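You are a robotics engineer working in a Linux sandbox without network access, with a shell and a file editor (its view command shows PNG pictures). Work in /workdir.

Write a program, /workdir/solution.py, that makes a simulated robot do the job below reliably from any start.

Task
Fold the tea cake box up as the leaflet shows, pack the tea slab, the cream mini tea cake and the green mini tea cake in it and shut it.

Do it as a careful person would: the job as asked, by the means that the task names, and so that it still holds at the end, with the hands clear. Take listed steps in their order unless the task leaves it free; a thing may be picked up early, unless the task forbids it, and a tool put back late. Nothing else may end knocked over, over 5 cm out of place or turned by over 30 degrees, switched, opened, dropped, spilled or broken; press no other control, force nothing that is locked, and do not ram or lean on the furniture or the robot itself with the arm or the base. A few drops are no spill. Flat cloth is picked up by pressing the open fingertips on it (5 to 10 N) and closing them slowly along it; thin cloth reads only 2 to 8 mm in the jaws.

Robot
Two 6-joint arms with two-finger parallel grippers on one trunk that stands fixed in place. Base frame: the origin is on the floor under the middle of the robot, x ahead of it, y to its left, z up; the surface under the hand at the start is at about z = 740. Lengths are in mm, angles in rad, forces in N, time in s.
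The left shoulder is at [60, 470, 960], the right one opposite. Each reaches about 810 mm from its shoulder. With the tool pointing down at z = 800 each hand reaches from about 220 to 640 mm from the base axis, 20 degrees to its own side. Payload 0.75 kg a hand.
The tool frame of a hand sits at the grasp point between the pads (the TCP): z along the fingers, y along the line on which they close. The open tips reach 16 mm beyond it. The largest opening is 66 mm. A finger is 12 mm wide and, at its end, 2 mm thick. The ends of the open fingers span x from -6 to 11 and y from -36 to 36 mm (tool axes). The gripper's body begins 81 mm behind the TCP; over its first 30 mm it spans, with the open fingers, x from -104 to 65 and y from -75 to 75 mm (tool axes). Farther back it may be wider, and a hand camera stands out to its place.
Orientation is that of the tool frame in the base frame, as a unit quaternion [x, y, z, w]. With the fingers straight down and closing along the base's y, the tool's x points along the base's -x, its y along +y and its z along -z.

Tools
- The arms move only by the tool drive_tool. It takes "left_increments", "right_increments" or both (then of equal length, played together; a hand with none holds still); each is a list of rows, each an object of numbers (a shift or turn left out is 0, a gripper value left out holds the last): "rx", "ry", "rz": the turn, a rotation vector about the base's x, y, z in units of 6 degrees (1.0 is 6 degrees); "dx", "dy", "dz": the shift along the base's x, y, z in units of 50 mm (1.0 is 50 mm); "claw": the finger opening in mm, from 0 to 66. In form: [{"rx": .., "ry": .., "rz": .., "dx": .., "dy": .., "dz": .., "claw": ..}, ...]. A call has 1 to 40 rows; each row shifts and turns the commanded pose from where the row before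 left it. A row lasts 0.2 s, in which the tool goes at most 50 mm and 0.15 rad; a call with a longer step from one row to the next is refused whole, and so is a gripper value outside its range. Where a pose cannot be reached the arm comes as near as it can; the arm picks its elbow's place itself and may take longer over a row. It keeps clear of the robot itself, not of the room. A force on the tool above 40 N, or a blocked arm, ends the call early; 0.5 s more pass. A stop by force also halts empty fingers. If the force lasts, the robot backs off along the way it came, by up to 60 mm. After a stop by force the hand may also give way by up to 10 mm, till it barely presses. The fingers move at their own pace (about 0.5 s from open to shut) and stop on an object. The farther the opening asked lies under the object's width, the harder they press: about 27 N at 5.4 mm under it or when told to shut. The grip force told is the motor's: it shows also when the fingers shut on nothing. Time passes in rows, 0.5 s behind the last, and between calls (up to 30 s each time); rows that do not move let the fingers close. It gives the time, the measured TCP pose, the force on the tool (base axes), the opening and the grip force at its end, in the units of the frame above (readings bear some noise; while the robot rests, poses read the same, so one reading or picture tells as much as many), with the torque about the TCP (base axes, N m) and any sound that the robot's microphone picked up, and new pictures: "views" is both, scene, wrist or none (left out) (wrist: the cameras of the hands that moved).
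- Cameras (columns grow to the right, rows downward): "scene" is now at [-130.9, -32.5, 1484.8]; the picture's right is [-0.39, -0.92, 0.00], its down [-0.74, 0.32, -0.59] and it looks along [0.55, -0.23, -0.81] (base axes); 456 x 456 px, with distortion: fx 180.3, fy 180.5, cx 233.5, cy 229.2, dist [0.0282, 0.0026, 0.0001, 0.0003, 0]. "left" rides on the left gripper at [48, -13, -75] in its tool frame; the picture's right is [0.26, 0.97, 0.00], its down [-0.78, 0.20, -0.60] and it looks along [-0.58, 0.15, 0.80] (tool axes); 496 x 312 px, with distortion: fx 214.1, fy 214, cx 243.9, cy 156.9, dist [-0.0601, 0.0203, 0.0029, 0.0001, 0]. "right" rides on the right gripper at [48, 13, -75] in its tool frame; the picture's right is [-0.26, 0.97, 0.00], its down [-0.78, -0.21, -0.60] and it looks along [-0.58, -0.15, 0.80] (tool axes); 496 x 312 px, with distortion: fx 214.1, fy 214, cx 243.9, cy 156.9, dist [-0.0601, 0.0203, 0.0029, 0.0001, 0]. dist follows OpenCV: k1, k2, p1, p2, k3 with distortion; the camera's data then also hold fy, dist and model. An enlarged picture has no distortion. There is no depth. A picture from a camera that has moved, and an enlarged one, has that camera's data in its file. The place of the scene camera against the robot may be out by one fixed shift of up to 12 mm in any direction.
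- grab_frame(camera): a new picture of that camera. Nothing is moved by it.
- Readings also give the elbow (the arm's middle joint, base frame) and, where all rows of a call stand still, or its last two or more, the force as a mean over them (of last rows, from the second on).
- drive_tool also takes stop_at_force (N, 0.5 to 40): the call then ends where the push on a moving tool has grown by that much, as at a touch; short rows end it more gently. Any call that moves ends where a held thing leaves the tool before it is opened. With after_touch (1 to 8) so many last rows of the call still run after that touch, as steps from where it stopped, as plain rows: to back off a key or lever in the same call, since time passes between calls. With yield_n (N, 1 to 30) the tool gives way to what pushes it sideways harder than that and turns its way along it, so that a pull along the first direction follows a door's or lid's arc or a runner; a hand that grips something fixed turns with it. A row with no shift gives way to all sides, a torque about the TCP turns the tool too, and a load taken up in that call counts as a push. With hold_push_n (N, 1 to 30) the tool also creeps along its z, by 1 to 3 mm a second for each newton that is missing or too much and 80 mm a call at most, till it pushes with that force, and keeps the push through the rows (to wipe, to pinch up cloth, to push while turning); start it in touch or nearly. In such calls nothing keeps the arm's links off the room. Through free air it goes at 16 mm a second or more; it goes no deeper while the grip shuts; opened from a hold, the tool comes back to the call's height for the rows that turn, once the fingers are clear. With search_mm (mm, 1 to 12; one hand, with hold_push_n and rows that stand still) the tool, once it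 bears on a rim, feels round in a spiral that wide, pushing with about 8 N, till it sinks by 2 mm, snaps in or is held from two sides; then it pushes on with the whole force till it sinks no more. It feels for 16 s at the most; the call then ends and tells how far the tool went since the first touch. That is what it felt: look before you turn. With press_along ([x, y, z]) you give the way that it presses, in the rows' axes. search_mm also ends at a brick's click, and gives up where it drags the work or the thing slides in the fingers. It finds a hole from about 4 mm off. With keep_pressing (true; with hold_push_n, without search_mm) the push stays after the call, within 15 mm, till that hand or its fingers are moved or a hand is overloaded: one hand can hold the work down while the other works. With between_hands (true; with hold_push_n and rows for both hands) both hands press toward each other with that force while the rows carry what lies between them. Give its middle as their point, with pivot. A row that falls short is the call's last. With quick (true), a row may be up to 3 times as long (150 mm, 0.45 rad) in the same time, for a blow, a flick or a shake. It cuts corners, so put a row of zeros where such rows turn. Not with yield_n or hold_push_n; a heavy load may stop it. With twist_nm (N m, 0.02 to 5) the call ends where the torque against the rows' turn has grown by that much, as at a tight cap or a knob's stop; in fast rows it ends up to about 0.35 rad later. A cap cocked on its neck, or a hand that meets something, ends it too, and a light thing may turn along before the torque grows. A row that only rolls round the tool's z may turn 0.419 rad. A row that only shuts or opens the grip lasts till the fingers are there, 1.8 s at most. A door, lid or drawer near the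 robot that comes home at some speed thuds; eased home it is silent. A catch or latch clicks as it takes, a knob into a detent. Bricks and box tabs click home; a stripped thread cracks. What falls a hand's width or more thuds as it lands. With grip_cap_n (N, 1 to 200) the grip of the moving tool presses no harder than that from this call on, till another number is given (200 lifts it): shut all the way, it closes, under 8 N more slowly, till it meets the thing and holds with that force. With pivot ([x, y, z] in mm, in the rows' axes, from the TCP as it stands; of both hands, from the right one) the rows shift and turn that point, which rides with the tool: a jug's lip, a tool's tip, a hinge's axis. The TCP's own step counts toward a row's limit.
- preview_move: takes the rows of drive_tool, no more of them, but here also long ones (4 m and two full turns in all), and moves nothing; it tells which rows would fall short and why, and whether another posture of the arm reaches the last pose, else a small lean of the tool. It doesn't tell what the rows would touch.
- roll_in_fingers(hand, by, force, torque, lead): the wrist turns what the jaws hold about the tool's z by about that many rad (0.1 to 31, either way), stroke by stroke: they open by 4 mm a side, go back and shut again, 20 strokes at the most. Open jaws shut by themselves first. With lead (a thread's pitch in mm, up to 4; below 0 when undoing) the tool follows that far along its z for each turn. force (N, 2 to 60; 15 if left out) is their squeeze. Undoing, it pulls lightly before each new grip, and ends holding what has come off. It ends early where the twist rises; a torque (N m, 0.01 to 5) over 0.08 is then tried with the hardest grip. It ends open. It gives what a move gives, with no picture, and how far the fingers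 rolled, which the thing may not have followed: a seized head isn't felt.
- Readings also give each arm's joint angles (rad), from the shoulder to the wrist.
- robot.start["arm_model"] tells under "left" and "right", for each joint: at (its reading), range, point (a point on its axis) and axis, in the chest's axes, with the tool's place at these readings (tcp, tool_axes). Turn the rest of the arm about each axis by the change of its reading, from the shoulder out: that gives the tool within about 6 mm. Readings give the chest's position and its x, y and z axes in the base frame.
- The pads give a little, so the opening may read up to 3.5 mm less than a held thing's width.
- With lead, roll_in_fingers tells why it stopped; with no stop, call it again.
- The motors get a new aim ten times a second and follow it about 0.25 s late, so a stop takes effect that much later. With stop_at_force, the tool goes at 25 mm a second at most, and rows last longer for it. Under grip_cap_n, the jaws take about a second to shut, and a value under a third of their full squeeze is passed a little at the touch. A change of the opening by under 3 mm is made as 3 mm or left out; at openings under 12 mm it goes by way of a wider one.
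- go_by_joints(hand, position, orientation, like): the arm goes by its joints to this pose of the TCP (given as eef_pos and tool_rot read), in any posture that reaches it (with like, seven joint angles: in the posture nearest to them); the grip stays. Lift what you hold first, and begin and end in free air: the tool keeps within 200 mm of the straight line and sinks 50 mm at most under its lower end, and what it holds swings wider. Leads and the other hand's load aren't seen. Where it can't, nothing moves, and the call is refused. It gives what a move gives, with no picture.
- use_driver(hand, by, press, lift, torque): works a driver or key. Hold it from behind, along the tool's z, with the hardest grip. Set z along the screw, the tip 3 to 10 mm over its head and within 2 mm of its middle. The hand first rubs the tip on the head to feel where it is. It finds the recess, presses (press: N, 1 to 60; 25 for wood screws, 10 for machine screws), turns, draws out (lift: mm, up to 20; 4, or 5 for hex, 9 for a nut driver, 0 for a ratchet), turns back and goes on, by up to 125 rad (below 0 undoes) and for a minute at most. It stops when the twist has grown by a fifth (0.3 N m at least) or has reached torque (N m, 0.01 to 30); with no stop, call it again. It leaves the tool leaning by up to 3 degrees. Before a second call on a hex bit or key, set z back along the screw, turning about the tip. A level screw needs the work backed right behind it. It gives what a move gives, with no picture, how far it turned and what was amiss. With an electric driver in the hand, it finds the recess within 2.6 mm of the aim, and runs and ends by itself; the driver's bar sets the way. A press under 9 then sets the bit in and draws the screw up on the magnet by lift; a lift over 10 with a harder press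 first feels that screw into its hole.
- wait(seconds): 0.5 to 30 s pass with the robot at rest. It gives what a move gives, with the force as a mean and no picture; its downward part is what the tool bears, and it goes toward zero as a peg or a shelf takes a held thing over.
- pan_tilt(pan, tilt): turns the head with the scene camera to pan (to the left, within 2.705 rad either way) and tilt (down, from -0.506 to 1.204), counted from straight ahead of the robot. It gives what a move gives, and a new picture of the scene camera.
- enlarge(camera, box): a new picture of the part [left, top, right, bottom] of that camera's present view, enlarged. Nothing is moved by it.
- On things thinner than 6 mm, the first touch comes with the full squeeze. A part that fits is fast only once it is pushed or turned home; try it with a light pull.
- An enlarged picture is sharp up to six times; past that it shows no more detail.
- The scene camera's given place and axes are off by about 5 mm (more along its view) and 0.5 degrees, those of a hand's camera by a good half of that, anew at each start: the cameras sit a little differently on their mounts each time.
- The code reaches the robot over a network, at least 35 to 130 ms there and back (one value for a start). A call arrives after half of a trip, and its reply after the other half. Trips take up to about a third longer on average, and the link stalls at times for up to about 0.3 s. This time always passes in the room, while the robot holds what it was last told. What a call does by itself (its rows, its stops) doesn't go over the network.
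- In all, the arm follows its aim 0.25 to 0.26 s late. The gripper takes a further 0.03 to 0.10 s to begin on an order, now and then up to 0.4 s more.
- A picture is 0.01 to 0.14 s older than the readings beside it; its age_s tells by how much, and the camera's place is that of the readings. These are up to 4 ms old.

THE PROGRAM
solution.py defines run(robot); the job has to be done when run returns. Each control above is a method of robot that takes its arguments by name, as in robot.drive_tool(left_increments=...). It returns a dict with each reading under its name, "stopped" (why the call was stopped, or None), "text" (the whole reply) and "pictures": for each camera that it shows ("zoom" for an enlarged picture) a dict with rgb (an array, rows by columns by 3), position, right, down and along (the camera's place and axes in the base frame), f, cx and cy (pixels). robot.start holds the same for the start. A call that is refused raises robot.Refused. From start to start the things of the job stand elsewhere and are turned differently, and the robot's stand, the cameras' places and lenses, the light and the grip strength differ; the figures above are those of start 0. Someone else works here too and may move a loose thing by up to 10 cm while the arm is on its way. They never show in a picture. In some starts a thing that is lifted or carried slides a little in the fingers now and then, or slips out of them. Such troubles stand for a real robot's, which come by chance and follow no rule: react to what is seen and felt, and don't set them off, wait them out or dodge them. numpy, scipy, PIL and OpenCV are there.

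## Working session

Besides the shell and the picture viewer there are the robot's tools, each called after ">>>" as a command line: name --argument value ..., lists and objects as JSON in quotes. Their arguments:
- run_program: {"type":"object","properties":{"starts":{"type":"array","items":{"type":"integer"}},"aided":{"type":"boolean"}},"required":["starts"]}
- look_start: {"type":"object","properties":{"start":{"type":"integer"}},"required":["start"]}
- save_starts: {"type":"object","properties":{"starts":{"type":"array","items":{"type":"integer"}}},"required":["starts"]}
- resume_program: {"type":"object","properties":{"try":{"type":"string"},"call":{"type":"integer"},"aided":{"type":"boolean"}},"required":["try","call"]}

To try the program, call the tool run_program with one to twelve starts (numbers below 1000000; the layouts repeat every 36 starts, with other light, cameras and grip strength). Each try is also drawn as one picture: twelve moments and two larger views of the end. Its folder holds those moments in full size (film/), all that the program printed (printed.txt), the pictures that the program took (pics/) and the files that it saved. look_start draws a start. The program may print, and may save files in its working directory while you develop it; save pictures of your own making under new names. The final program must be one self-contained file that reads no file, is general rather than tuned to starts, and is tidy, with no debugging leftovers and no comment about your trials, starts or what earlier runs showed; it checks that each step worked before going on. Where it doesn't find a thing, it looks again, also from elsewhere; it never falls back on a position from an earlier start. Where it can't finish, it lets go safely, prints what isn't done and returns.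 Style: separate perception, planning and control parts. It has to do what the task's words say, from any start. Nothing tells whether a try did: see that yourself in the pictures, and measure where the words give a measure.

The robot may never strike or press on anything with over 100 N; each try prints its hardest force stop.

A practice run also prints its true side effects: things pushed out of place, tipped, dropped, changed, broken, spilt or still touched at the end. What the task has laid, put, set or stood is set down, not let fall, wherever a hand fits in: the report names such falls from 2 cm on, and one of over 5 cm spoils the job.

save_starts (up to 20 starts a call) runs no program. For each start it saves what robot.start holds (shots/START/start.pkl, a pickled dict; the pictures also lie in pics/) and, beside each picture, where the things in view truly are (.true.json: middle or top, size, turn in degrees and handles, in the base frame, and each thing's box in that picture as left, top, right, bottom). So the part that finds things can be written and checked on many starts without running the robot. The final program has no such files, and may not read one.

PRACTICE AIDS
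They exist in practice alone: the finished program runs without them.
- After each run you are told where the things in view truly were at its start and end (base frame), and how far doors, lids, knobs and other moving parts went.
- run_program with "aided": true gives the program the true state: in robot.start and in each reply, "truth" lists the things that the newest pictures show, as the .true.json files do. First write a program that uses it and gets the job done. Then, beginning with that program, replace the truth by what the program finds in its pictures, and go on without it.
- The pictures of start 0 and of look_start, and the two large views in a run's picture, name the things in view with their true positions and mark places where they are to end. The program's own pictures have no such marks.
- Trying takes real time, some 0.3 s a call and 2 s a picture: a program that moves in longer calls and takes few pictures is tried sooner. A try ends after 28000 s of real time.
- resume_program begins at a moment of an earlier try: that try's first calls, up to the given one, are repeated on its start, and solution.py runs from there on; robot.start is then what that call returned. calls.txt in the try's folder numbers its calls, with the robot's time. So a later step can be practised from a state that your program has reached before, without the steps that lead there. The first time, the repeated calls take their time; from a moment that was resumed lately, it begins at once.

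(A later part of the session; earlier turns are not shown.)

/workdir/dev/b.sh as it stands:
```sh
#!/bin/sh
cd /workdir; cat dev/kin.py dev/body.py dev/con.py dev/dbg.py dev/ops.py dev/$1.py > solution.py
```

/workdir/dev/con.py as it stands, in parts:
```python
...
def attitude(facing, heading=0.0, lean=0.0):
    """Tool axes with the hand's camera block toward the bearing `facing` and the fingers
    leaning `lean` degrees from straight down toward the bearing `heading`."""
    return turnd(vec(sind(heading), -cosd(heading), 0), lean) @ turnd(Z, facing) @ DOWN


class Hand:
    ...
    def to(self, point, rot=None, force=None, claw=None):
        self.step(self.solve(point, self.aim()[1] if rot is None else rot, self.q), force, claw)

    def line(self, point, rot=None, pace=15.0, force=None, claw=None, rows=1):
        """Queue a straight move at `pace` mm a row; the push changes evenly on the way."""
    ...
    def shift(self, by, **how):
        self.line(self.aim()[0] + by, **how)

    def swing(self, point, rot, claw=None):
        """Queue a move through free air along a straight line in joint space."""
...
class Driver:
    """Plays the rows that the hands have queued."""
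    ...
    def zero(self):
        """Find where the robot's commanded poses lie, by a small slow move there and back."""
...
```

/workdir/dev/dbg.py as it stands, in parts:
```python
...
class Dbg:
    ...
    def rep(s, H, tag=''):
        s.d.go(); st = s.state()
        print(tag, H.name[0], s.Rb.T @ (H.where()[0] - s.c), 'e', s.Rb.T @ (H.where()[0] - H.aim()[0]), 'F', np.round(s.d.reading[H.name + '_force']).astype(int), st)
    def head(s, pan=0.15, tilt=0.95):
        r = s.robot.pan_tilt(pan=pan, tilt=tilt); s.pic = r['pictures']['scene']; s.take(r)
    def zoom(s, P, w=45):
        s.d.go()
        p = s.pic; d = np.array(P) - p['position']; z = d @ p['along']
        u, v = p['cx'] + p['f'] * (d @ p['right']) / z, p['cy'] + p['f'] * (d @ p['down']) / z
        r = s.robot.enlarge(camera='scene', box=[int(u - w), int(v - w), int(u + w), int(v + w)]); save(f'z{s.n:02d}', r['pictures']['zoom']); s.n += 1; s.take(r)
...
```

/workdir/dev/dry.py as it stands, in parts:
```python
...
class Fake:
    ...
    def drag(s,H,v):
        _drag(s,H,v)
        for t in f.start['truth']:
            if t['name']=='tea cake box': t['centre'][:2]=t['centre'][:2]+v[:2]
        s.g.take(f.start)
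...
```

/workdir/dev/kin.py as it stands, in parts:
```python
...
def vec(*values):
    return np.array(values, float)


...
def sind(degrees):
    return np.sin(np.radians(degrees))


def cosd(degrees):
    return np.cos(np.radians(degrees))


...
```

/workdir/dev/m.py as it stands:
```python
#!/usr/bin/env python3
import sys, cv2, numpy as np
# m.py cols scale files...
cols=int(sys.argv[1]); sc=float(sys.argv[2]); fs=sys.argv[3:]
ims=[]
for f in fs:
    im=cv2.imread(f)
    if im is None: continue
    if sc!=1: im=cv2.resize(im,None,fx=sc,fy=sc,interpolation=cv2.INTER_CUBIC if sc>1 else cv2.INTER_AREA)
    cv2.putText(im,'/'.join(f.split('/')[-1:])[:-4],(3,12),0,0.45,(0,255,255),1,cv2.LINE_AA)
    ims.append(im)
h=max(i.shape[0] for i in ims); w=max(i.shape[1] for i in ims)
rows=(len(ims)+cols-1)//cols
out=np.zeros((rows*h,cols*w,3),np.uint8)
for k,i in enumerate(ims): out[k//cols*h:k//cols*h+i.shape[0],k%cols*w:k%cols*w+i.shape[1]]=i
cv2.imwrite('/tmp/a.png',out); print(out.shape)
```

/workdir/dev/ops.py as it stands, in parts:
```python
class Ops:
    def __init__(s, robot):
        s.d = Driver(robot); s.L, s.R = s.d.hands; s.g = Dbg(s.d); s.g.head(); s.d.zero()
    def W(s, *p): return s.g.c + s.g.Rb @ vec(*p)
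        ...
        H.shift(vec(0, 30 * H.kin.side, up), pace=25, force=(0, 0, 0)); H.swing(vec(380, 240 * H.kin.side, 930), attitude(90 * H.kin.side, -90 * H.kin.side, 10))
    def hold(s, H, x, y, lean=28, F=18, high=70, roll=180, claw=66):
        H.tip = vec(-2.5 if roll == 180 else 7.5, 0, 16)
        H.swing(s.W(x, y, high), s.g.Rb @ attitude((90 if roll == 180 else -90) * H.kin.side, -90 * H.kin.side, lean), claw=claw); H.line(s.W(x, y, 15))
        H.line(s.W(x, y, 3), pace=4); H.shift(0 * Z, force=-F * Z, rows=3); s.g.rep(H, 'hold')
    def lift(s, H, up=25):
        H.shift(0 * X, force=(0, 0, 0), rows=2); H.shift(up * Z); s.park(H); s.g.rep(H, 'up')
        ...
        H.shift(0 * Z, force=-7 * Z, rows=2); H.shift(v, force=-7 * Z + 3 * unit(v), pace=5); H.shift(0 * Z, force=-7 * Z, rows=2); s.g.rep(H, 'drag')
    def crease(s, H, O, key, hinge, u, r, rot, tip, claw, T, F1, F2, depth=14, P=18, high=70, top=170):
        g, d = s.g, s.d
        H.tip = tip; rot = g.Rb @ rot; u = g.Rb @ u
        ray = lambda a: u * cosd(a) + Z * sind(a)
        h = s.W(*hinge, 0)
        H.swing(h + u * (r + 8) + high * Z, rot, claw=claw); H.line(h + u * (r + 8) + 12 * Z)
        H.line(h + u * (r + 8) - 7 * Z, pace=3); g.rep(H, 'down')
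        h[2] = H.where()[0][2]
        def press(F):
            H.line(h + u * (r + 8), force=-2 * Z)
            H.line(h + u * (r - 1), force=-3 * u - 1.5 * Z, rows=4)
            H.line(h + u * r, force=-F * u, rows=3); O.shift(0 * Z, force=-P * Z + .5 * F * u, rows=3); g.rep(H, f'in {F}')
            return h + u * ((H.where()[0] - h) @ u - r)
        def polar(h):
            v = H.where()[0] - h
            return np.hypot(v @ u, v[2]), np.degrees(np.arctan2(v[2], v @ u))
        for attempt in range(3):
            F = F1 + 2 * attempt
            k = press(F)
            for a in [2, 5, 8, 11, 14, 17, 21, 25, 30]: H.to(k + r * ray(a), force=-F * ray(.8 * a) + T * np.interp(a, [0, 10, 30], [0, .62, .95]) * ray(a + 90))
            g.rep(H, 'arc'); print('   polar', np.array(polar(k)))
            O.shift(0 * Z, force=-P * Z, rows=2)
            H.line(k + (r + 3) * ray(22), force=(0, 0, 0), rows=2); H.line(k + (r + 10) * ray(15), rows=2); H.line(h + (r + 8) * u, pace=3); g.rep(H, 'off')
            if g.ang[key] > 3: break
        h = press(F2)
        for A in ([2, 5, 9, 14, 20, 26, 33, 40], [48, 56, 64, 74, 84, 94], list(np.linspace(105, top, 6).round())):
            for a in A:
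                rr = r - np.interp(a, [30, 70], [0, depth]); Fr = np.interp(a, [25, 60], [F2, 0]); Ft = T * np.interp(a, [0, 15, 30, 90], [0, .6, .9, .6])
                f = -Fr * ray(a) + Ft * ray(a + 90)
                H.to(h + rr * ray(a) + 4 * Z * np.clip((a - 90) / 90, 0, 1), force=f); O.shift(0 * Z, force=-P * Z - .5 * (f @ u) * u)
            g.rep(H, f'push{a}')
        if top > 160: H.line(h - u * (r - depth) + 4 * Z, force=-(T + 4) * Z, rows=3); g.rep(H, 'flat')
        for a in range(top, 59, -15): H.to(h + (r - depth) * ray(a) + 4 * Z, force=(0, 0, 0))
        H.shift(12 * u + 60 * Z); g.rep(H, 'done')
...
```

>>> run_program --starts '[5]' --aided true

```text
start 5: the program ran to its end; ended at 150 s after 56 calls; force stops 0; side effects: none; picture: runs/021_start5/film.png
truly, at the start (base frame, mm): tea cake box middle [394.0, 104.0, 741.0], turned 177.0 degrees; tea slab middle [381.0, -268.0, 750.0], turned 155.0 degrees; tea cake box inside top [393.0, 102.0, 743.0], turned 177.0 degrees; mini tea cake middle [490.0, -294.0, 750.0], turned -36.0 degrees; mini tea cake middle [350.0, -437.0, 750.0], turned 154.0 degrees; tea cake box back wall middle [389.0, 12.0, 741.0], turned to -0.0 degrees (shut 90.0, open 0.0); tea cake box right back ear middle [268.0, 19.0, 741.0], turned to 0.0 degrees (shut 90.0, open 0.0); tea cake box right side middle [272.0, 110.0, 741.0], turned to 0.0 degrees (shut 90.0, open 0.0); tea cake box lid middle [385.0, -74.0, 741.0], turned to -0.0 degrees (shut 90.0, open 0.0); tea cake box right lid wing middle [274.0, -71.0, 741.0], turned to 0.0 degrees (shut 90.0, open 0.0); tea cake box front wall middle [398.0, 196.0, 741.0], turned to -0.0 degrees (shut 90.0, open 0.0); tea cake box right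 front ear middle [277.0, 202.0, 741.0], turned to -0.0 degrees (shut 90.0, open 0.0); tea cake box left back ear middle [510.0, 7.0, 741.0], turned to 0.0 degrees (shut 90.0, open 0.0); tea cake box left side middle [515.0, 98.0, 741.0], turned to 0.0 degrees (shut 90.0, open 0.0); tea cake box wall top middle [400.0, 224.0, 741.0], turned to -0.0 degrees (shut 90.0, open 0.0); tea cake box left lid wing middle [495.0, -83.0, 741.0], turned to 0.0 degrees (shut 90.0, open 0.0)
truly, at the end (base frame, mm): tea cake box middle [373.0, 80.0, 742.0], turned -178.0 degrees; tea slab middle [381.0, -268.0, 750.0], turned 155.0 degrees; tea cake box inside top [373.0, 78.0, 743.0], turned -178.0 degrees; mini tea cake middle [490.0, -294.0, 750.0], turned -36.0 degrees; mini tea cake middle [350.0, -437.0, 750.0], turned 154.0 degrees; tea cake box left front ear middle [456.0, 151.0, 778.0], turned to 79.5 degrees (shut 90.0, open 0.0); tea cake box inner wall middle [368.0, 228.0, 742.0], turned to 0.0 degrees (shut 90.0, open 0.0); tea cake box wall top middle [369.0, 200.0, 742.0], turned to 0.4 degrees (shut 90.0, open 0.0); tea cake box right front ear middle [288.0, 144.0, 777.0], turned to 83.2 degrees (shut 90.0, open 0.0); tea cake box front wall middle [370.0, 172.0, 742.0], turned to -0.0 degrees (shut 90.0, open 0.0); tea cake box lid flap middle [381.0, -180.0, 742.0], turned to 0.0 degrees (shut 90.0, open 0.0); tea cake box lid middle [378.0, -98.0, 741.0], turned to 0.0 degrees (shut 90.0, open 0.0); tea cake box left side middle [482.0, 84.0, 763.0], turned to 57.8 degrees (shut 90.0, open 0.0); tea cake box left lid wing middle [489.0, -98.0, 742.0], turned to 0.1 degrees (shut 90.0, open 0.0); tea cake box right side middle [264.0, 77.0, 764.0], turned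 to 61.5 degrees (shut 90.0, open 0.0); tea cake box right lid wing middle [268.0, -104.0, 742.0], turned to 0.1 degrees (shut 90.0, open 0.0)
truly, parts that move: tea cake box back wall turns from 90 (shut) to 0 (open) degrees: -0 at the start, -1.1 to 1.3 on the way, -0.1 at the end; tea cake box right back ear turns from 90 (shut) to 0 (open) degrees: 0 at the start, -5.1 to 158.4 on the way, 82.1 at the end; tea cake box right side turns from 90 (shut) to 0 (open) degrees: 0 at the start, 0 to 138 on the way, 61.5 at the end; tea cake box lid turns from 90 (shut) to 0 (open) degrees: -0 at the start, -0.3 to 0.1 on the way, 0 at the end; tea cake box right lid wing turns from 90 (shut) to 0 (open) degrees: 0 at the start, 0 to 0.1 on the way, 0.1 at the end; tea cake box front wall turns from 90 (shut) to 0 (open) degrees: -0 at the start, -1.5 to 0.8 on the way, -0 at the end; tea cake box right front ear turns from 90 (shut) to 0 (open) degrees: -0 at the start, -5.1 to 163 on the way, 83.2 at the end; tea cake box left back ear turns from 90 (shut) to 0 (open) degrees: 0 at the start, -3.7 to 155.6 on the way, 79 at the end
 2.0, 0)
   polar [48.6 34.5]
off l [158.8  30.    2.4] e [ 2.3 -1.3  2.8] F [-7  3  3] FS=11.7
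in 6 l [141.3  27.4  -0.1] e [-7.2 -4.   0.2] F [2 3 0] 
push40 l [121.1  28.4  31.4] e [-5.8 -3.4  1.5] F [11 -5 -2] FS=55.8
push94 l [87.7 29.7 38.7] e [-0.7 -2.7  2.5] F [10 -4 -2] FS=101.3
push148.0 l [65.9 31.7 28.7] e [ 6.  -1.2  7.2] F [ 7 -2  8] Fbe=-3.7 FS=137.0 Ffe=-3.7
done l [114.   32.   97.6] e [ 0.4  0.  -0.9] F [-1  1 -4] Fbe=-0.8 FS=70.9 Ffe=-0.8
hold r [  0.4 -92.    3.6] e [ 0.4 -1.   0.6] F [-4 -3 13] box=(370, 82, 2.0, 0)
ear47 l [64.4 93.5 11.6] e [-0.3 -1.5  0.8] F [ 7 -2 -4] FS=81.5 Ffe=54.2
ear90 l [55.6 60.8 29.1] e [ 0.6 -2.2  1.1] F [-4  4  0] FS=69.6 Ffe=102.4
ear140 l [70.7 26.7 30. ] e [ 2.9 -0.3  2. ] F [-6  6  2] NS=69.9 FS=62.3 Ffe=143.0
ear160 l [84.4 19.6 29.6] e [2.5 0.7 1.6] F [-6  4  2] FS=58.0 Ffe=156.1
ear off l [56.8 43.1 76.8] e [-0.1 -0.1 -1.2] F [-2  0 -4] FS=59.1 Ffe=80.0
   near: plate=8
ear47 l [-64.6  94.7  11.2] e [ 0.2 -0.3  0.4] F [-7  5  2] bw=1.3 NS=92.7 fw=-0.8 Nfe=58.6 box=(370, 82, 2.0, 1)
ear90 l [-54.6  60.1  27.7] e [ 1.4 -2.9 -0.3] F [-3  6  1] NS=78.8 fw=-1.5 Nfe=119.6 box=(371, 82, 2.0, 1)
ear140 l [-70.9  25.3  28.4] e [-2.1 -1.7  0.4] F [-4  6  2] bw=0.5 NS=63.7 Nfe=150.1
ear160 l [-84.7  18.   28.5] e [-1.8 -0.9  0.5] F [ 4 -4 -2] NS=60.3 Nfe=163.0 box=(371, 82, 2.0, 0)
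ear off l [-56.8  43.5  78.7] e [1.1 0.4 0.7] F [-1  0 -4] NS=59.1 fw=-0.0 Nfe=83.4
up r [  -1.4 -322.8  191.4] e [ 0.8 -0.7  1.4] F [5 3 0] 
hold l [-2.8 94.3  2.6] e [-1.9 -1.8 -0.4] F [-8  5 20] box=(372, 81, 2.0, 0)
ear47 r [ 61.7 -93.2  12.1] e [-3.   1.8  1.3] F [ 6  5 -4] Fbe=59.2 FS=78.5
ear90 r [ 52.4 -60.4  33.3] e [-2.6  2.6  5.3] F [-6 -7  2] Fbe=102.4 FS=69.8
ear140 r [ 69.6 -25.9  34.3] e [1.8 1.1 6.3] F [-5 -5  2] Fbe=141.3 FS=62.7
ear160 r [ 87.6 -21.1  34. ] e [ 5.6 -2.2  6. ] F [-8 -9  2] Fbe=155.6 FS=56.8
ear off r [ 56.9 -45.1  78.3] e [ 0.  -2.   0.3] F [ 0  0 -3] Fbe=79.2 FS=57.8
ear47 r [-64.1 -93.4  14.8] e [0.6 0.6 4. ] F [-6 -8  2] bw=-0.6 Nbe=58.5 NS=91.9 box=(372, 80, 2.0, 1)
ear90 r [-55.  -60.3  32.7] e [-0.   1.7  4.7] F [ -6 -10   0] Nbe=111.4 NS=79.8 fw=0.8
ear140 r [-72.3 -22.4  33.1] e [-4.5  3.6  5.1] F [ -4 -10   1] Nbe=148.7 NS=68.9 fw=0.2 box=(372, 80, 2.0, 0)
ear160 r [-86.2 -14.1  32.7] e [-4.3  3.7  4.7] F [ 6 10 -1] Nbe=158.4 NS=58.0
ear off r [-55.  -43.5  79.5] e [ 1.9 -1.4  1.5] F [ 0  1 -3] Nbe=82.1 NS=61.5
up l [ 12.2 160.3 190.9] e [-0.4  0.6  0.9] F [ 0  0 -4] box=(373, 80, 2.0, 0)
```

```bash
cd /workdir && head -22 runs/021_start5/printed.txt; tail -2 runs/021_start5/calls.txt; python3 dev/m.py 1 1.3 runs/021_start5/z00.png
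```

```text
zero left [-1.3 -0.8  8.6  4.4 -7.1 -1.3]
zero right [1.  3.7 0.7 1.2 0.5 2.1]
hold l [ 2.4 20.3  2.2] e [ 2.4 -0.7 -0.8] F [-3  3  9] box=(394, 103, -3.0, 0)
drag l [ 8.6 19.8  2. ] e [ 0.6  0.4 -1. ] F [-4  4  8] box=(416, 85, -3.0, 0)
   near: plate=10
down r [-155.1  -33.8    0.3] e [-0.1  1.2  7.3] F [ -4 -10  10] 
   near: plate=10
in 10 r [-142.4  -36.3    0.3] e [ 4.6 -2.3  0.1] F [-10  -2   6] box=(416, 84, -3.0, 0)
arc r [-138.5  -37.    23. ] e [-1.9 -1.9 -2.6] F [-15  -4  -1] NS=26.7 box=(417, 85, -3.0, 0)
   polar [50.9 26.4]
   near: plate=10
off r [-157.8  -36.1    1. ] e [-0.7 -2.   0.7] F [-1 -1  2] NS=8.0 box=(418, 84, -3.0, 0)
   near: plate=10
in 6 r [-142.2  -38.3    0.4] e [ 6.8 -4.2  0.1] F [-7 -6  0] 
push40 r [-123.7  -36.1   32.5] e [ 4. -2.  2.] F [-6 -2 -3] NS=52.7
push94 r [-90.4 -32.8  40.6] e [-1.2  1.3  3.7] F [-7 -7  3] NS=96.8
push148.0 r [-65.6 -30.9  28.5] e [-4.8  3.2  6.3] F [-9 -9  9] Nbe=-5.1 NS=138.0 Nfe=-5.1
done r [-113.4  -34.6   98.7] e [ 1.  -0.5 -0.5] F [ 0  0 -4] Nbe=-0.4 NS=70.6 Nfe=-0.4
drag l [-1.4 23.9  2.6] e [-0.9 -0.1 -0.4] F [ 2 -1  4] box=(371, 80, 1.0, 0)
up l [ 13.3 158.3 190.1] e [ 1.5 -1.6  0.1] F [ 0  0 -3] 
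hold r [ -3.9 -19.8   3.3] e [-3.9  0.2  0.3] F [-3 -3 20] 
down l [157.2  34.1  -0.3] e [ 2.2 -0.9  6.7] F [-11   6   8] 
55 150.1 s drive_tool
56 150.2 s enlarge
(593, 593, 3)
```

View /tmp/a.png

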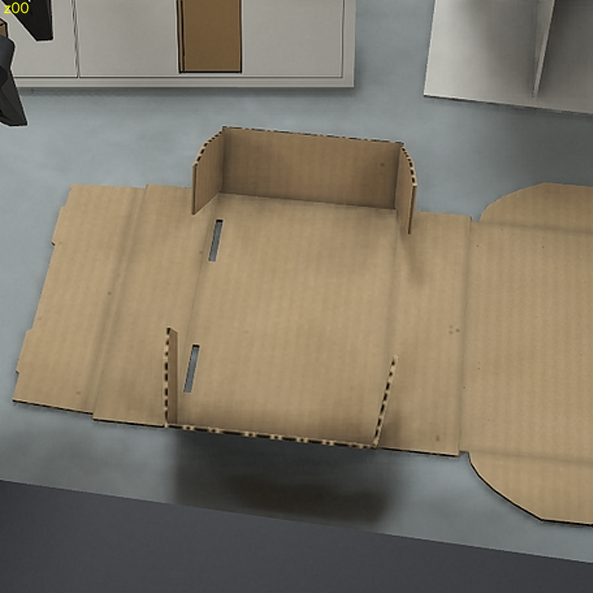

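```bash
cd /workdir
python3 - <<'E'
s=open('dev/ops.py').read()
s=s.replace("depth=14, P=18, high=70, top=170):","depth=14, P=18, high=70, top=170, first=30, between=None):")
s=s.replace("for a in [2, 5, 8, 11, 14, 17, 21, 25, 30]: H.to","for a in [2, 5, 8, 11, 14, 17, 21, 25, *range(30, first + 1, 5)]: H.to")
s=s.replace("H.line(k + (r + 3) * ray(22), force=(0, 0, 0), rows=2); H.line(k + (r + 10) * ray(15), rows=2)","H.line(k + (r + 3) * ray(first - 8), force=(0, 0, 0), rows=2); H.line(k + (r + 10) * ray(first / 2), rows=2)")
s=s.replace("        h = press(F2)\n","        if between: between()\n        h = press(F2)\n")
s+='''    def jaws(s, H, outer, inner, force=None):
        """Put the two fingertips' inner faces at these (y, z) of the box."""
        outer, inner = np.array(outer, float), np.array(inner, float); v = outer - inner
        mid = (outer + inner) / 2; H.tip = vec(2.5, 0, 16)
        return s.g.c + s.g.Rb @ vec(0, *mid), s.g.Rb @ attitude(0, -90, np.degrees(np.arctan2(-v[1], v[0]))), min(66, np.hypot(*v) + 3)
E
'''[:-2]
open('dev/ops.py','w').write(s)
E
tail -5 dev/ops.py
cat > dev/e14.py <<'E'
def run(robot):
    o = Ops(robot); d, L, R, g, W = o.d, o.L, o.R, o.g, o.W
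    o.hold(R, 0, 85, lean=42, roll=0, claw=30, high=100)
    def between():
        R.shift(0 * X, force=(0, 0, 0), rows=2); R.shift(vec(0, -50, 60)); R.shift(vec(0, -80, 60)); o.hold(R, 0, -20, high=110, claw=50)
    o.crease(L, R, 'inn', (0, 119), Y, 53, attitude(0, -90, 20), vec(2.5, 12.5, 16), 28, 6, 12, 5, first=45, between=between)
    g.zoom(W(0, 60, 20))
E
sed -i "s/if g.ang\[key\] > 3: break/if g.ang[key] + (key == 'inn') * g.ang['top'] > 3: break/" dev/ops.py
sh dev/b.sh e14 && python3 dev/dry.py 5 373 80 2 -p | grep -v polar
```

```text
  File "<stdin>", line 6
    s+='''    def jaws(s, H, outer, inner, force=None):
       ^
SyntaxError: unterminated triple-quoted string literal (detected at line 10)
bash: unexpected EOF while looking for matching `''
```

```bash
cd /workdir && python3 - <<'EOF'
s=open('dev/ops.py').read()
s=s.replace("depth=14, P=18, high=70, top=170):","depth=14, P=18, high=70, top=170, first=30, between=None):")
s=s.replace("for a in [2, 5, 8, 11, 14, 17, 21, 25, 30]: H.to","for a in [2, 5, 8, 11, 14, 17, 21, 25, *range(30, first + 1, 5)]: H.to")
s=s.replace("H.line(k + (r + 3) * ray(22), force=(0, 0, 0), rows=2); H.line(k + (r + 10) * ray(15), rows=2)","H.line(k + (r + 3) * ray(first - 8), force=(0, 0, 0), rows=2); H.line(k + (r + 10) * ray(first / 2), rows=2)")
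s=s.replace("        h = press(F2)\n","        if between: between()\n        h = press(F2)\n")
s=s.replace("if g.ang[key] > 3: break","if g.ang[key] + (key == 'inn') * g.ang['top'] > 3: break")
open('dev/ops.py','w').write(s)
EOF
cat > dev/e14.py <<'EOF'
def run(robot):
    o = Ops(robot); d, L, R, g, W = o.d, o.L, o.R, o.g, o.W
    o.hold(R, 0, 85, lean=42, roll=0, claw=30, high=100)
    def between():
        R.shift(0 * X, force=(0, 0, 0), rows=2); R.shift(vec(0, -50, 60)); R.shift(vec(0, -80, 60)); o.hold(R, 0, -20, high=110, claw=50)
    o.crease(L, R, 'inn', (0, 119), Y, 53, attitude(0, -90, 20), vec(2.5, 12.5, 16), 28, 6, 12, 5, first=45, between=between)
    g.zoom(W(0, 60, 20))
EOF
sh dev/b.sh e14 && python3 dev/dry.py 5 373 80 2 -p | grep -v polar
```

```text
zero left [ 0.  0.  0. -0.  0.  0.]
zero right [ 0.  0.  0. -0.  0.  0.]Traceback (most recent call last):
  File "/workdir/dev/dry.py", line 48, in <module>
    f=Fake(int(a[0]),[float(v) for v in a[1:]]); S.run(f); print('\ncalls',f.calls,'time',f.t)
                                                 ~~~~~^^^
  File "/workdir/solution.py", line 418, in run
    o.hold(R, 0, 85, lean=42, roll=0, claw=30, high=100)
    ~~~~~~^^^^^^^^^^^^^^^^^^^^^^^^^^^^^^^^^^^^^^^^^^^^^^
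  File "/workdir/solution.py", line 361, in hold
    H.swing(s.W(x, y, high), s.g.Rb @ attitude((90 if roll == 180 else -90) * H.kin.side, -90 * H.kin.side, lean), claw=claw); H.line(s.W(x, y, 15))
                                                                                                                               ~~~~~~^^^^^^^^^^^^^^^
  File "/workdir/solution.py", line 219, in line
    self.to(p0 + (point - p0) * t, from_rotvec(spin * t) @ r0, f0 + (f1 - f0) * t, claw)
    ~~~~~~~^^^^^^^^^^^^^^^^^^^^^^^^^^^^^^^^^^^^^^^^^^^^^^^^^^^^^^^^^^^^^^^^^^^^^^^^^^^^^
  File "/workdir/solution.py", line 209, in to
    self.step(self.solve(point, self.aim()[1] if rot is None else rot, self.q), force, claw)
              ~~~~~~~~~~^^^^^^^^^^^^^^^^^^^^^^^^^^^^^^^^^^^^^^^^^^^^^^^^^^^^^^
  File "/workdir/solution.py", line 188, in solve
    raise Trouble(f'the {self.name} hand cannot reach {np.round(point)}')
solution.Trouble: the right hand cannot reach [370. 165. 755.]
```

```bash
cd /workdir && python3 - <<'EOF'
s=open('dev/ops.py').read()
a=s.index("    def hold("); b=s.index("    def lift(")
s=s[:a]+'''    def hold(s, H, x, y, lean=28, F=18, high=70, claw=66, rot=None):
        H.tip = vec(-2.5 if rot is None else 7.5, 0, 16)
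        H.swing(s.W(x, y, high), s.g.Rb @ (attitude(90 * H.kin.side, -90 * H.kin.side, lean) if rot is None else rot), claw=claw); H.line(s.W(x, y, 15))
        H.line(s.W(x, y, 3), pace=4); H.shift(0 * Z, force=-F * Z, rows=3); s.g.rep(H, 'hold')
'''+s[b:]
open('dev/ops.py','w').write(s)
EOF
sed -i 's/lean=42, roll=0, claw=30, high=100/rot=attitude(60, 60, 40), claw=0, high=100/' dev/e14.py; sh dev/b.sh e14 && python3 dev/dry.py 5 373 80 2 -p | grep -v polar
```

```text
zero left [ 0.  0.  0. -0.  0.  0.]
zero right [ 0.  0.  0. -0.  0.  0.]
   near: hands=16
hold;    near: hands=13
down; in 12;    near: hands=-4
   near: hands=-0
off; Traceback (most recent call last):
  File "/workdir/dev/dry.py", line 48, in <module>
    f=Fake(int(a[0]),[float(v) for v in a[1:]]); S.run(f); print('\ncalls',f.calls,'time',f.t)
                                                 ~~~~~^^^
  File "/workdir/solution.py", line 421, in run
    o.crease(L, R, 'inn', (0, 119), Y, 53, attitude(0, -90, 20), vec(2.5, 12.5, 16), 28, 6, 12, 5, first=45, between=between)
    ~~~~~~~~^^^^^^^^^^^^^^^^^^^^^^^^^^^^^^^^^^^^^^^^^^^^^^^^^^^^^^^^^^^^^^^^^^^^^^^^^^^^^^^^^^^^^^^^^^^^^^^^^^^^^^^^^^^^^^^^^
  File "/workdir/solution.py", line 390, in crease
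    if g.ang[key] + (key == 'inn') * g.ang['top'] > 3: break
       ~~~~~^^^^^
KeyError: 'inn'
```

```bash
cd /workdir && sed -i 's/o.hold(R, 0, 85, rot=attitude(60, 60, 40)/o.hold(R, 8, 85, rot=attitude(-90, 70, 34)/' dev/e14.py; sed -i "s/H.tip = vec(-2.5 if rot is None else 7.5, 0, 16)/H.tip = vec(-2.5, 0, 16)/; s/if g.ang\[key\] + (key == 'inn') \* g.ang\['top'\] > 3/if g.ang.get(key, 9) + (key == 'inn') * g.ang['top'] > 3/" dev/ops.py; sh dev/b.sh e14 && python3 dev/dry.py 5 373 80 2 -p | grep -v polar
```

```text
zero left [ 0.  0.  0. -0.  0.  0.]
zero right [ 0.  0.  0. -0.  0.  0.]Traceback (most recent call last):
  File "/workdir/dev/dry.py", line 48, in <module>
    f=Fake(int(a[0]),[float(v) for v in a[1:]]); S.run(f); print('\ncalls',f.calls,'time',f.t)
                                                 ~~~~~^^^
  File "/workdir/solution.py", line 418, in run
    o.hold(R, 8, 85, rot=attitude(-90, 70, 34), claw=0, high=100)
    ~~~~~~^^^^^^^^^^^^^^^^^^^^^^^^^^^^^^^^^^^^^^^^^^^^^^^^^^^^^^^
  File "/workdir/solution.py", line 361, in hold
    H.swing(s.W(x, y, high), s.g.Rb @ (attitude(90 * H.kin.side, -90 * H.kin.side, lean) if rot is None else rot), claw=claw); H.line(s.W(x, y, 15))
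                                                                                                                               ~~~~~~^^^^^^^^^^^^^^^
  File "/workdir/solution.py", line 219, in line
    self.to(p0 + (point - p0) * t, from_rotvec(spin * t) @ r0, f0 + (f1 - f0) * t, claw)
    ~~~~~~~^^^^^^^^^^^^^^^^^^^^^^^^^^^^^^^^^^^^^^^^^^^^^^^^^^^^^^^^^^^^^^^^^^^^^^^^^^^^^
  File "/workdir/solution.py", line 209, in to
    self.step(self.solve(point, self.aim()[1] if rot is None else rot, self.q), force, claw)
              ~~~~~~~~~~^^^^^^^^^^^^^^^^^^^^^^^^^^^^^^^^^^^^^^^^^^^^^^^^^^^^^^
  File "/workdir/solution.py", line 188, in solve
    raise Trouble(f'the {self.name} hand cannot reach {np.round(point)}')
solution.Trouble: the right hand cannot reach [378. 165. 755.]
```

```bash
cd /workdir && sed -i "s/raise Trouble(f'the {self.name} hand cannot reach {np.round(point)}')/raise Trouble(f'the {self.name} hand cannot reach {np.round(point)} {np.degrees(q)} {short}')/" dev/con.py; sh dev/b.sh e14 && python3 dev/dry.py 5 373 80 2 -p 2>&1| tail -1
```

```text
solution.Trouble: the right hand cannot reach [378. 165. 755.] [ 61.8  69.8  34.2   8.4  42.7 145.3] -12.165736179365922
```

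```bash
cd /workdir && cat > dev/e14.py <<'EOF'
def run(robot):
    o = Ops(robot); d, L, R, g, W = o.d, o.L, o.R, o.g, o.W
    o.hold(R, 0, -10, F=7, high=120, claw=40); o.drag(R, vec(-12, -15, 0)); R.shift(0 * X, force=(0, 0, 0), rows=2); R.shift(25 * Z)
    o.hold(R, 5, 82, rot=attitude(-90, 75, 34), claw=0, high=25)
    def between():
        R.shift(0 * X, force=(0, 0, 0), rows=2); R.shift(vec(0, -10, 20)); o.hold(R, 0, -15, high=25, claw=40)
    o.crease(L, R, 'inn', (0, 119), Y, 53, attitude(0, -90, 20), vec(2.5, 12.5, 16), 28, 6, 12, 5, first=45, between=between)
    g.zoom(W(0, 60, 20))
EOF
sh dev/b.sh e14 && python3 dev/dry.py 5 373 80 2 -p 2>&1 | grep -v polar | tail
```

```text
zero left [ 0.  0.  0. -0.  0.  0.]
zero right [ 0.  0.  0. -0.  0.  0.]
off; hold; in 5; push40; push94; push170.0; flat; done; 
calls 16 time 46.0
```

>>> resume_program --try "021_start5" --call 55 --aided true

```text
start 5: the program ran to its end; ended at 199 s after 18 calls; force stops 0; side effects: cake box is still touched; picture: runs/022_start5/film.png
truly, at the start (base frame, mm): tea cake box middle [394.0, 104.0, 741.0], turned 177.0 degrees; tea slab middle [381.0, -268.0, 750.0], turned 155.0 degrees; tea cake box inside top [393.0, 102.0, 743.0], turned 177.0 degrees; mini tea cake middle [490.0, -294.0, 750.0], turned -36.0 degrees; mini tea cake middle [350.0, -437.0, 750.0], turned 154.0 degrees; tea cake box back wall middle [389.0, 12.0, 741.0], turned to -0.0 degrees (shut 90.0, open 0.0); tea cake box right back ear middle [268.0, 19.0, 741.0], turned to 0.0 degrees (shut 90.0, open 0.0); tea cake box right side middle [272.0, 110.0, 741.0], turned to 0.0 degrees (shut 90.0, open 0.0); tea cake box lid middle [385.0, -74.0, 741.0], turned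 to -0.0 degrees (shut 90.0, open 0.0); tea cake box right lid wing middle [274.0, -71.0, 741.0], turned to 0.0 degrees (shut 90.0, open 0.0); tea cake box front wall middle [398.0, 196.0, 741.0], turned to -0.0 degrees (shut 90.0, open 0.0); tea cake box right front ear middle [277.0, 202.0, 741.0], turned to -0.0 degrees (shut 90.0, open 0.0); tea cake box left back ear middle [510.0, 7.0, 741.0], turned to 0.0 degrees (shut 90.0, open 0.0); tea cake box left side middle [515.0, 98.0, 741.0], turned to 0.0 degrees (shut 90.0, open 0.0); tea cake box wall top middle [400.0, 224.0, 741.0], turned to -0.0 degrees (shut 90.0, open 0.0); tea cake box left lid wing middle [495.0, -83.0, 741.0], turned to 0.0 degrees (shut 90.0, open 0.0)
truly, at the end (base frame, mm): tea cake box middle [362.0, 66.0, 741.0], turned -178.0 degrees; tea slab middle [381.0, -268.0, 750.0], turned 155.0 degrees; tea cake box inside top [362.0, 65.0, 743.0], turned -178.0 degrees; mini tea cake middle [490.0, -294.0, 750.0], turned -36.0 degrees; mini tea cake middle [350.0, -437.0, 750.0], turned 154.0 degrees; tea cake box back wall middle [365.0, -25.0, 741.0], turned to 0.1 degrees (shut 90.0, open 0.0); tea cake box inner wall middle [358.0, 188.0, 767.0], turned to 84.6 degrees (shut 90.0, open 0.0); tea cake box right back ear middle [280.0, -4.0, 777.0], turned to 81.7 degrees (shut 90.0, open 0.0); tea cake box left back ear middle [451.0, 1.0, 777.0], turned to 78.7 degrees (shut 90.0, open 0.0); tea cake box left side middle [472.0, 70.0, 763.0], turned to 57.9 degrees (shut 90.0, open 0.0); tea cake box right side middle [253.0, 62.0, 764.0], turned to 61.5 degrees (shut 90.0, open 0.0); tea cake box front wall middle [359.0, 158.0, 741.0], turned to -0.0 degrees (shut 90.0, open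 0.0); tea cake box wall top middle [358.0, 186.0, 742.0], turned to 9.8 degrees (shut 90.0, open 0.0); tea cake box right front ear middle [277.0, 130.0, 777.0], turned to 83.0 degrees (shut 90.0, open 0.0); tea cake box left front ear middle [445.0, 138.0, 778.0], turned to 79.2 degrees (shut 90.0, open 0.0); tea cake box lid middle [368.0, -112.0, 742.0], turned to 0.0 degrees (shut 90.0, open 0.0)
truly, parts that move: tea cake box back wall turns from 90 (shut) to 0 (open) degrees: -0 at the start, -1.1 to 1.3 on the way, 0.1 at the end; tea cake box right back ear turns from 90 (shut) to 0 (open) degrees: 0 at the start, -5.1 to 158.4 on the way, 81.7 at the end; tea cake box right side turns from 90 (shut) to 0 (open) degrees: 0 at the start, 0 to 138 on the way, 61.5 at the end; tea cake box lid turns from 90 (shut) to 0 (open) degrees: -0 at the start, -0.3 to 0.1 on the way, 0 at the end; tea cake box right lid wing turns from 90 (shut) to 0 (open) degrees: 0 at the start, 0 to 0.1 on the way, 0.1 at the end; tea cake box front wall turns from 90 (shut) to 0 (open) degrees: -0 at the start, -1.5 to 12.2 on the way, -0 at the end; tea cake box right front ear turns from 90 (shut) to 0 (open) degrees: -0 at the start, -5.1 to 163 on the way, 83 at the end; tea cake box left back ear turns from 90 (shut) to 0 (open) degrees: 0 at the start, -3.7 to 155.6 on the way, 78.7 at the end
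zero left [ 9.6 -7.  -8.2 -7.4 -3.6  9.9]
zero right [-4.3 -8.8  8.2  4.4 -2.6 -7.6]
hold r [-2.2 -7.6  3.4] e [-2.2  2.4  0.4] F [-2 -2 10] Ffe=79.5 Nfe=83.2 FS=57.8 NS=61.5 Nbe=82.1 Fbe=79.0 box=(373, 80, 2.0, 0)
drag r [ -3.7 -10.2   3.8] e [-2.7  0.7  0.8] F [5 8 4] box=(362, 66, 2.0, 0)
hold r [ 4.1 83.1  3.1] e [-0.9  1.1  0.1] F [ 3  5 17] 
down l [ -0.5 181.    1. ] e [-0.5  1.   8. ] F [-14  13  33] 
in 12 l [ -1.2 168.7   1.5] e [-1.2 -3.3  0.5] F [0 9 0] 
arc l [ -1.1 142.   46.5] e [ -1.1 -11.1   8.1] F [-3 10  7] inn=51.1 top=14.9
   polar [52.6 60. ]
off l [  0.7 179.7   1.1] e [ 0.7 -0.3  0.1] F [ 1 -1  4] inn=12.9 top=0.2
hold r [  1.7 -15.7   3.4] e [ 1.7 -0.7  0.4] F [-4 -6 20] 
in 5 l [ -1.9 165.9   1.2] e [-1.9 -6.1  0.2] F [ 0 -1 -1] inn=17.4 top=1.1
push40 l [ -1.3 144.9  35. ] e [-1.3 -5.9  2.2] F [ 0  4 -3] inn=36.4 top=8.8 fw=8.5
push94 l [  2.4 113.8  38.7] e [ 2.4  3.7 -1.4] F [-4 10  2] inn=80.7 top=17.0 fw=12.2
push170.0 l [ 2.5 78.5  9.8] e [ 2.5  4.  -1.5] F [-4  7  6] inn=154.6 top=19.9 fw=-0.0
flat l [ 2.7 77.3  5.9] e [2.7 3.5 1. ] F [-3  8 20] top=25.6
done l [  1.2 142.3 100. ] e [ 1.2  0.9 -0.3] F [-2  0 -4] inn=84.6 top=9.8
```

```bash
cd /workdir && tail -2 runs/022_start5/calls.txt
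cat >> dev/ops.py <<'EOF'
    def jaws(s, H, outer, inner, force=None, rows=1):
        outer, inner = np.array(outer, float), np.array(inner, float); v = outer - inner
        H.tip = vec(2.5, 0, 16); claw = min(66, np.hypot(*v) + 3)
        H.line(s.W(0, *(outer + inner) / 2), s.g.Rb @ attitude(0, -90, np.degrees(np.arctan2(-v[1], v[0]))), force=force, claw=claw, rows=rows)
EOF
cat > dev/e15.py <<'EOF'
def run(robot):
    o = Ops(robot); d, L, R, g, W = o.d, o.L, o.R, o.g, o.W
    L.tip = vec(2.5, 0, 16); att = lambda lean: g.Rb @ attitude(0, -90, lean)
    L.line(W(0, 121, 70), att(4), claw=45); L.line(W(0, 121, 32), att(0)); L.shift(0 * X, claw=0, rows=4); g.rep(L, 'grip')
    for phi in range(5, 51, 5):
        L.to(W(0, 66.5 + 57 * cosd(phi) - 30 * sind(4 + .3 * phi), 1.4 + 57 * sind(phi) + 30), att(-.3 * phi), force=5 * Z)
    g.rep(L, 'lifted')
    L.line(W(0, 112, 55), att(-5), force=(0, 0, 0)); L.shift(0 * X, claw=66, rows=3); g.rep(L, 'let go')
    at = lambda phi, r: vec(66.5 + r * cosd(phi) + 1.4 * sind(phi), 1.4 + r * sind(phi))
    reach = lambda lean: 63 * vec(-cosd(lean), sind(lean))
    for O, lean in ((vec(142, 40), 10), (vec(135, 6), 30), (at(8, 50), 30)): o.jaws(L, O, O + reach(lean))
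    for A in ((20, 30, 40, 50), (60, 70), (80, 90)):
        for phi in A:
            O = at(phi, np.interp(phi, [10, 50], [50, 42])); o.jaws(L, O, O + reach(np.interp(phi, [50, 90], [30, 45])), force=4 * (Z * cosd(phi) - g.Rb[:, 1] * sind(phi)))
        g.rep(L, f'raise{phi}')
    g.zoom(W(0, 60, 20))
    for A in ((55, 70, 90), (105, 120), (135, 150), (165, 178)):
        for th in A:
            O = vec(68, np.interp(th, [55, 120, 180], [43, 32, 20])); I = vec(63, 56) + np.interp(th, [55, 90], [48, 36]) * vec(-sind(th), cosd(th)) + 1.4 * vec(cosd(th), sind(th))
            o.jaws(L, O, I, force=(0, 0, 0), rows=2)
        g.rep(L, f'roll{th}')
    L.shift(0 * X, claw=0, rows=4); g.rep(L, 'pinch'); print(L.opening); g.zoom(W(0, 60, 20))
    L.shift(0 * X, claw=30, rows=3); g.rep(L, 'open'); L.shift(60 * Z); g.rep(L, 'up'); g.zoom(W(0, 60, 20))
EOF
cat > /tmp/p.py <<'EOF'
s=open('/workdir/dev/ops.py').read()
s=s.replace("def __init__(s, robot):\n        s.d = Driver(robot); s.L, s.R = s.d.hands; s.g = Dbg(s.d); s.g.head(); s.d.zero()","""def __init__(s, robot, holder=None):
        s.d = Driver(robot); s.L, s.R = s.d.hands; s.g = Dbg(s.d); s.g.head()
        if holder:
            H = s.d.hands[holder == 'right']; H.shift(25 * Z); H.shift(0 * Z)
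        s.d.zero()""")
open('/workdir/dev/ops.py','w').write(s)
EOF
python3 /tmp/p.py; sed -i "s/o = Ops(robot); d, L, R, g, W = o.d, o.L, o.R, o.g, o.W/o = Ops(robot, 'right'); d, L, R, g, W = o.d, o.L, o.R, o.g, o.W; o.hold(R, 0, -25, high=25, claw=40)/" dev/e15.py; sh dev/b.sh e15 && python3 dev/dry.py 5 362 66 2 -p 2>&1 | grep -v polar | tail
```

```text
72 199.3 s drive_tool
73 199.4 s enlarge
hold; grip;    near: hands=20
lifted; let go; raise50; raise70; raise90; roll90;    near: hands=14
roll120;    near: hands=-5
roll150;    near: hands=-5
roll178;    near: hands=-2
pinch; 0.0
   near: hands=-2
open;    near: hands=-2
up; 
calls 17 time 35.0
```

```bash
cd /workdir && python3 - <<'EOF'
s=open('dev/e15.py').read()
s=s.replace("o.hold(R, 0, -25, high=25, claw=40)","o.hold(R, 0, -12, high=25, claw=20)")
s=s.replace("30 * sind(4 + .3 * phi)","30 * sind(4)").replace("att(-.3 * phi)","att(0)")
s=s.replace("L.line(W(0, 112, 55), att(-5), force=(0, 0, 0)); L.shift(0 * X, claw=66, rows=3); g.rep(L, 'let go')","L.line(W(0, 114, 58), force=(0, 0, 0)); L.shift(0 * X, claw=66, rows=3); g.rep(L, 'let go')\n    R.shift(0 * X, force=(0, 0, 0), rows=2); R.shift(12 * Z); o.hold(R, 0, -50, high=15, claw=20)")
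open('dev/e15.py','w').write(s)
EOF
sh dev/b.sh e15 && python3 dev/dry.py 5 362 66 2 -p 2>&1 | grep -v polar | tail
```

```text
zero left [ 0.  0.  0. -0.  0.  0.]
zero right [ 0.  0.  0.  0. -0.  0.]
hold; grip; lifted; let go; hold; raise50; raise70; raise90; roll90; roll120;    near: hands=12
roll150;    near: hands=9
roll178;    near: hands=17
pinch; 0.0
   near: hands=17
open;    near: hands=20
up; 
calls 18 time 38.2
```

>>> resume_program --try "022_start5" --call 72 --aided true

```text
start 5: the program crashed; ended at 236 s after 21 calls; force stops 1, the hardest at 43 N; side effects: cake box is still touched; cake box roll is still touched; cake box inner is still touched; picture: runs/023_start5/film.png
truly, at the start (base frame, mm): tea cake box middle [394.0, 104.0, 741.0], turned 177.0 degrees; tea slab middle [381.0, -268.0, 750.0], turned 155.0 degrees; tea cake box inside top [393.0, 102.0, 743.0], turned 177.0 degrees; mini tea cake middle [490.0, -294.0, 750.0], turned -36.0 degrees; mini tea cake middle [350.0, -437.0, 750.0], turned 154.0 degrees; tea cake box back wall middle [389.0, 12.0, 741.0], turned to -0.0 degrees (shut 90.0, open 0.0); tea cake box right back ear middle [268.0, 19.0, 741.0], turned to 0.0 degrees (shut 90.0, open 0.0); tea cake box right side middle [272.0, 110.0, 741.0], turned to 0.0 degrees (shut 90.0, open 0.0); tea cake box lid middle [385.0, -74.0, 741.0], turned to -0.0 degrees (shut 90.0, open 0.0); tea cake box right lid wing middle [274.0, -71.0, 741.0], turned to 0.0 degrees (shut 90.0, open 0.0); tea cake box front wall middle [398.0, 196.0, 741.0], turned to -0.0 degrees (shut 90.0, open 0.0); tea cake box right front ear middle [277.0, 202.0, 741.0], turned to -0.0 degrees (shut 90.0, open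 0.0); tea cake box left back ear middle [510.0, 7.0, 741.0], turned to 0.0 degrees (shut 90.0, open 0.0); tea cake box left side middle [515.0, 98.0, 741.0], turned to 0.0 degrees (shut 90.0, open 0.0); tea cake box wall top middle [400.0, 224.0, 741.0], turned to -0.0 degrees (shut 90.0, open 0.0); tea cake box left lid wing middle [495.0, -83.0, 741.0], turned to 0.0 degrees (shut 90.0, open 0.0)
truly, at the end (base frame, mm): tea cake box middle [344.0, 49.0, 741.0], turned -178.0 degrees; tea slab middle [381.0, -274.0, 750.0], turned 160.0 degrees; tea cake box inside top [345.0, 48.0, 743.0], turned -178.0 degrees; mini tea cake middle [490.0, -294.0, 750.0], turned -36.0 degrees; mini tea cake middle [350.0, -437.0, 750.0], turned 154.0 degrees; tea cake box wall top middle [342.0, 119.0, 795.0], turned to 10.4 degrees (shut 90.0, open 0.0); tea cake box inner wall middle [343.0, 94.0, 791.0], turned to 99.1 degrees (shut 90.0, open 0.0); tea cake box front wall middle [342.0, 117.0, 767.0], turned to 86.4 degrees (shut 90.0, open 0.0); tea cake box back wall middle [348.0, -42.0, 742.0], turned to 0.2 degrees (shut 90.0, open 0.0); tea cake box right back ear middle [260.0, -21.0, 778.0], turned to 81.3 degrees (shut 90.0, open 0.0); tea cake box left front ear middle [440.0, 91.0, 771.0], turned to 146.6 degrees (shut 90.0, open 0.0); tea cake box left back ear middle [434.0, -17.0, 777.0], turned to 78.2 degrees (shut 90.0, open 0.0); tea cake box right front ear middle [246.0, 85.0, 771.0], turned to 146.6 degrees (shut 90.0, open 0.0); tea cake box right side middle [234.0, 46.0, 762.0], turned to 56.4 degrees (shut 90.0, open 0.0); tea cake box left side middle [455.0, 53.0, 762.0], turned to 56.4 degrees (shut 90.0, open 0.0); tea cake box lid middle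 [351.0, -129.0, 742.0], turned to -0.2 degrees (shut 90.0, open 0.0)
truly, parts that move: tea cake box back wall turns from 90 (shut) to 0 (open) degrees: -0 at the start, -0.2 to 0.2 on the way, 0.2 at the end; tea cake box right back ear turns from 90 (shut) to 0 (open) degrees: 0 at the start, 0 to 81.3 on the way, 81.3 at the end; tea cake box right side turns from 90 (shut) to 0 (open) degrees: 0 at the start, 0 to 70.9 on the way, 56.4 at the end; tea cake box lid turns from 90 (shut) to 0 (open) degrees: -0 at the start, -0.2 to -0 on the way, -0.2 at the end; tea cake box right lid wing turns from 90 (shut) to 0 (open) degrees: 0 at the start, 0 to 0.2 on the way, 0.2 at the end; tea cake box front wall turns from 90 (shut) to 0 (open) degrees: -0 at the start, -0.1 to 112.7 on the way, 86.4 at the end; tea cake box right front ear turns from 90 (shut) to 0 (open) degrees: -0 at the start, -0 to 165.9 on the way, 146.6 at the end; tea cake box left back ear turns from 90 (shut) to 0 (open) degrees: 0 at the start, 0 to 79 on the way, 78.2 at the end
64.7 fw=67.9 Ffe=83.1
raise90 l [-0.1 45.4 66.3] e [-0.1 -0.3  0.6] F [1 3 3] inn=63.2 FS=59.9 NS=62.5 fw=86.2 Nfe=101.7 Ffe=103.1
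roll90 l [ 2.8 43.1 54.5] e [ 2.8 -4.4  7.3] F [-4  3  6] FS=65.2 NS=67.4 fw=97.3 Nfe=119.7 Ffe=121.5 Nbe=81.3
   near: hands=17
roll120 l [ 6.3 40.7 56.1] e [ 6.3 -8.8 20.5] F [-7 10 20] inn=59.2 FS=69.1 NS=70.9 fw=101.1 top=12.8 Nfe=129.2 Ffe=131.3
   near: hands=-7
roll150 l [ 7.6 41.8 50.9] e [  7.6 -14.1  25.2] F [-4  5 22] inn=69.7 FS=66.9 NS=66.7 fw=107.6 Nfe=157.3 Ffe=157.3
   near: hands=-8
roll178 l [ 8.6 47.6 48.6] e [  8.6 -16.6  28.4] F [ 2 -4 18] inn=104.0 FS=60.2 NS=60.2 fw=110.3 top=9.8 Nfe=165.9 Ffe=165.9
   near: hands=-2
pinch l [ 8.3 49.  47.9] e [  8.3 -15.2  27.7] F [ 3 -3 16] inn=152.1 FS=56.5 NS=56.5 fw=112.7 top=-0.0 Nfe=162.6 Ffe=162.6
4.8
   near: hands=-2
open l [ 8.9 48.8 50.9] e [  8.9 -15.3  30.7] F [-1 -2 20] inn=89.4 fw=98.6 top=9.0 Nfe=153.6 Ffe=153.6
   near: hands=0
!! time: 236.3
left_eef_pos: [353.0, 108.7, 807.6]
left_tool_rot: [-0.02, 1.0, 0.006, 0.008]
left_force: [-0.8, 1.8, 0.8]
left_torque: [0.07, 0.09, -0.03]
left_opening: 30.0
left_gripper_force: 0.7
left_joint angles: [0.897, 0.592, 0.0, 1.573, -0.023, 0.977, 0.949]
left_elbow: [195.0, 300.1, 1176.1]
right_eef_pos: [345.6, 18.3, 758.7]
right_tool_rot: [0.67, 0.703, 0.159, -0.179]
right_force: [-2.2, -3.6, 4.4]
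right_torque: [0.03, -0.09, -0.03]
right_opening: 19.8
right_gripper_force: 0.1
right_joint angles: [0.932, 0.81, 0.0, 1.436, 0.578, 0.595, 2.019]
right_elbow: [213.9, -261.9, 1124.0]
left j
Traceback (most recent call last):
  File "solution.py", line 446, in run
    L.shift(0 * X, claw=30, rows=3); g.rep(L, 'open'); L.shift(60 * Z); g.rep(L, 'up'); g.zoom(W(0, 60, 20))
                                                                        ~~~~~^^^^^^^^^
  File "solution.py", line 312, in rep
    s.d.go(); st = s.state()
    ~~~~~~^^
  File "solution.py", line 349, in go
    _go(self, **o)
    ~~~^^^^^^^^^^^
  File "solution.py", line 266, in go
    raise Trouble(f"a move was cut short ({reading['stopped']})")
<run_path>.Trouble: a move was cut short (stopped in row 3 (right hand): the force on the tool passed its limit at 43 N (the readings are from after the stop); the commanded pose is now the measured one)
```

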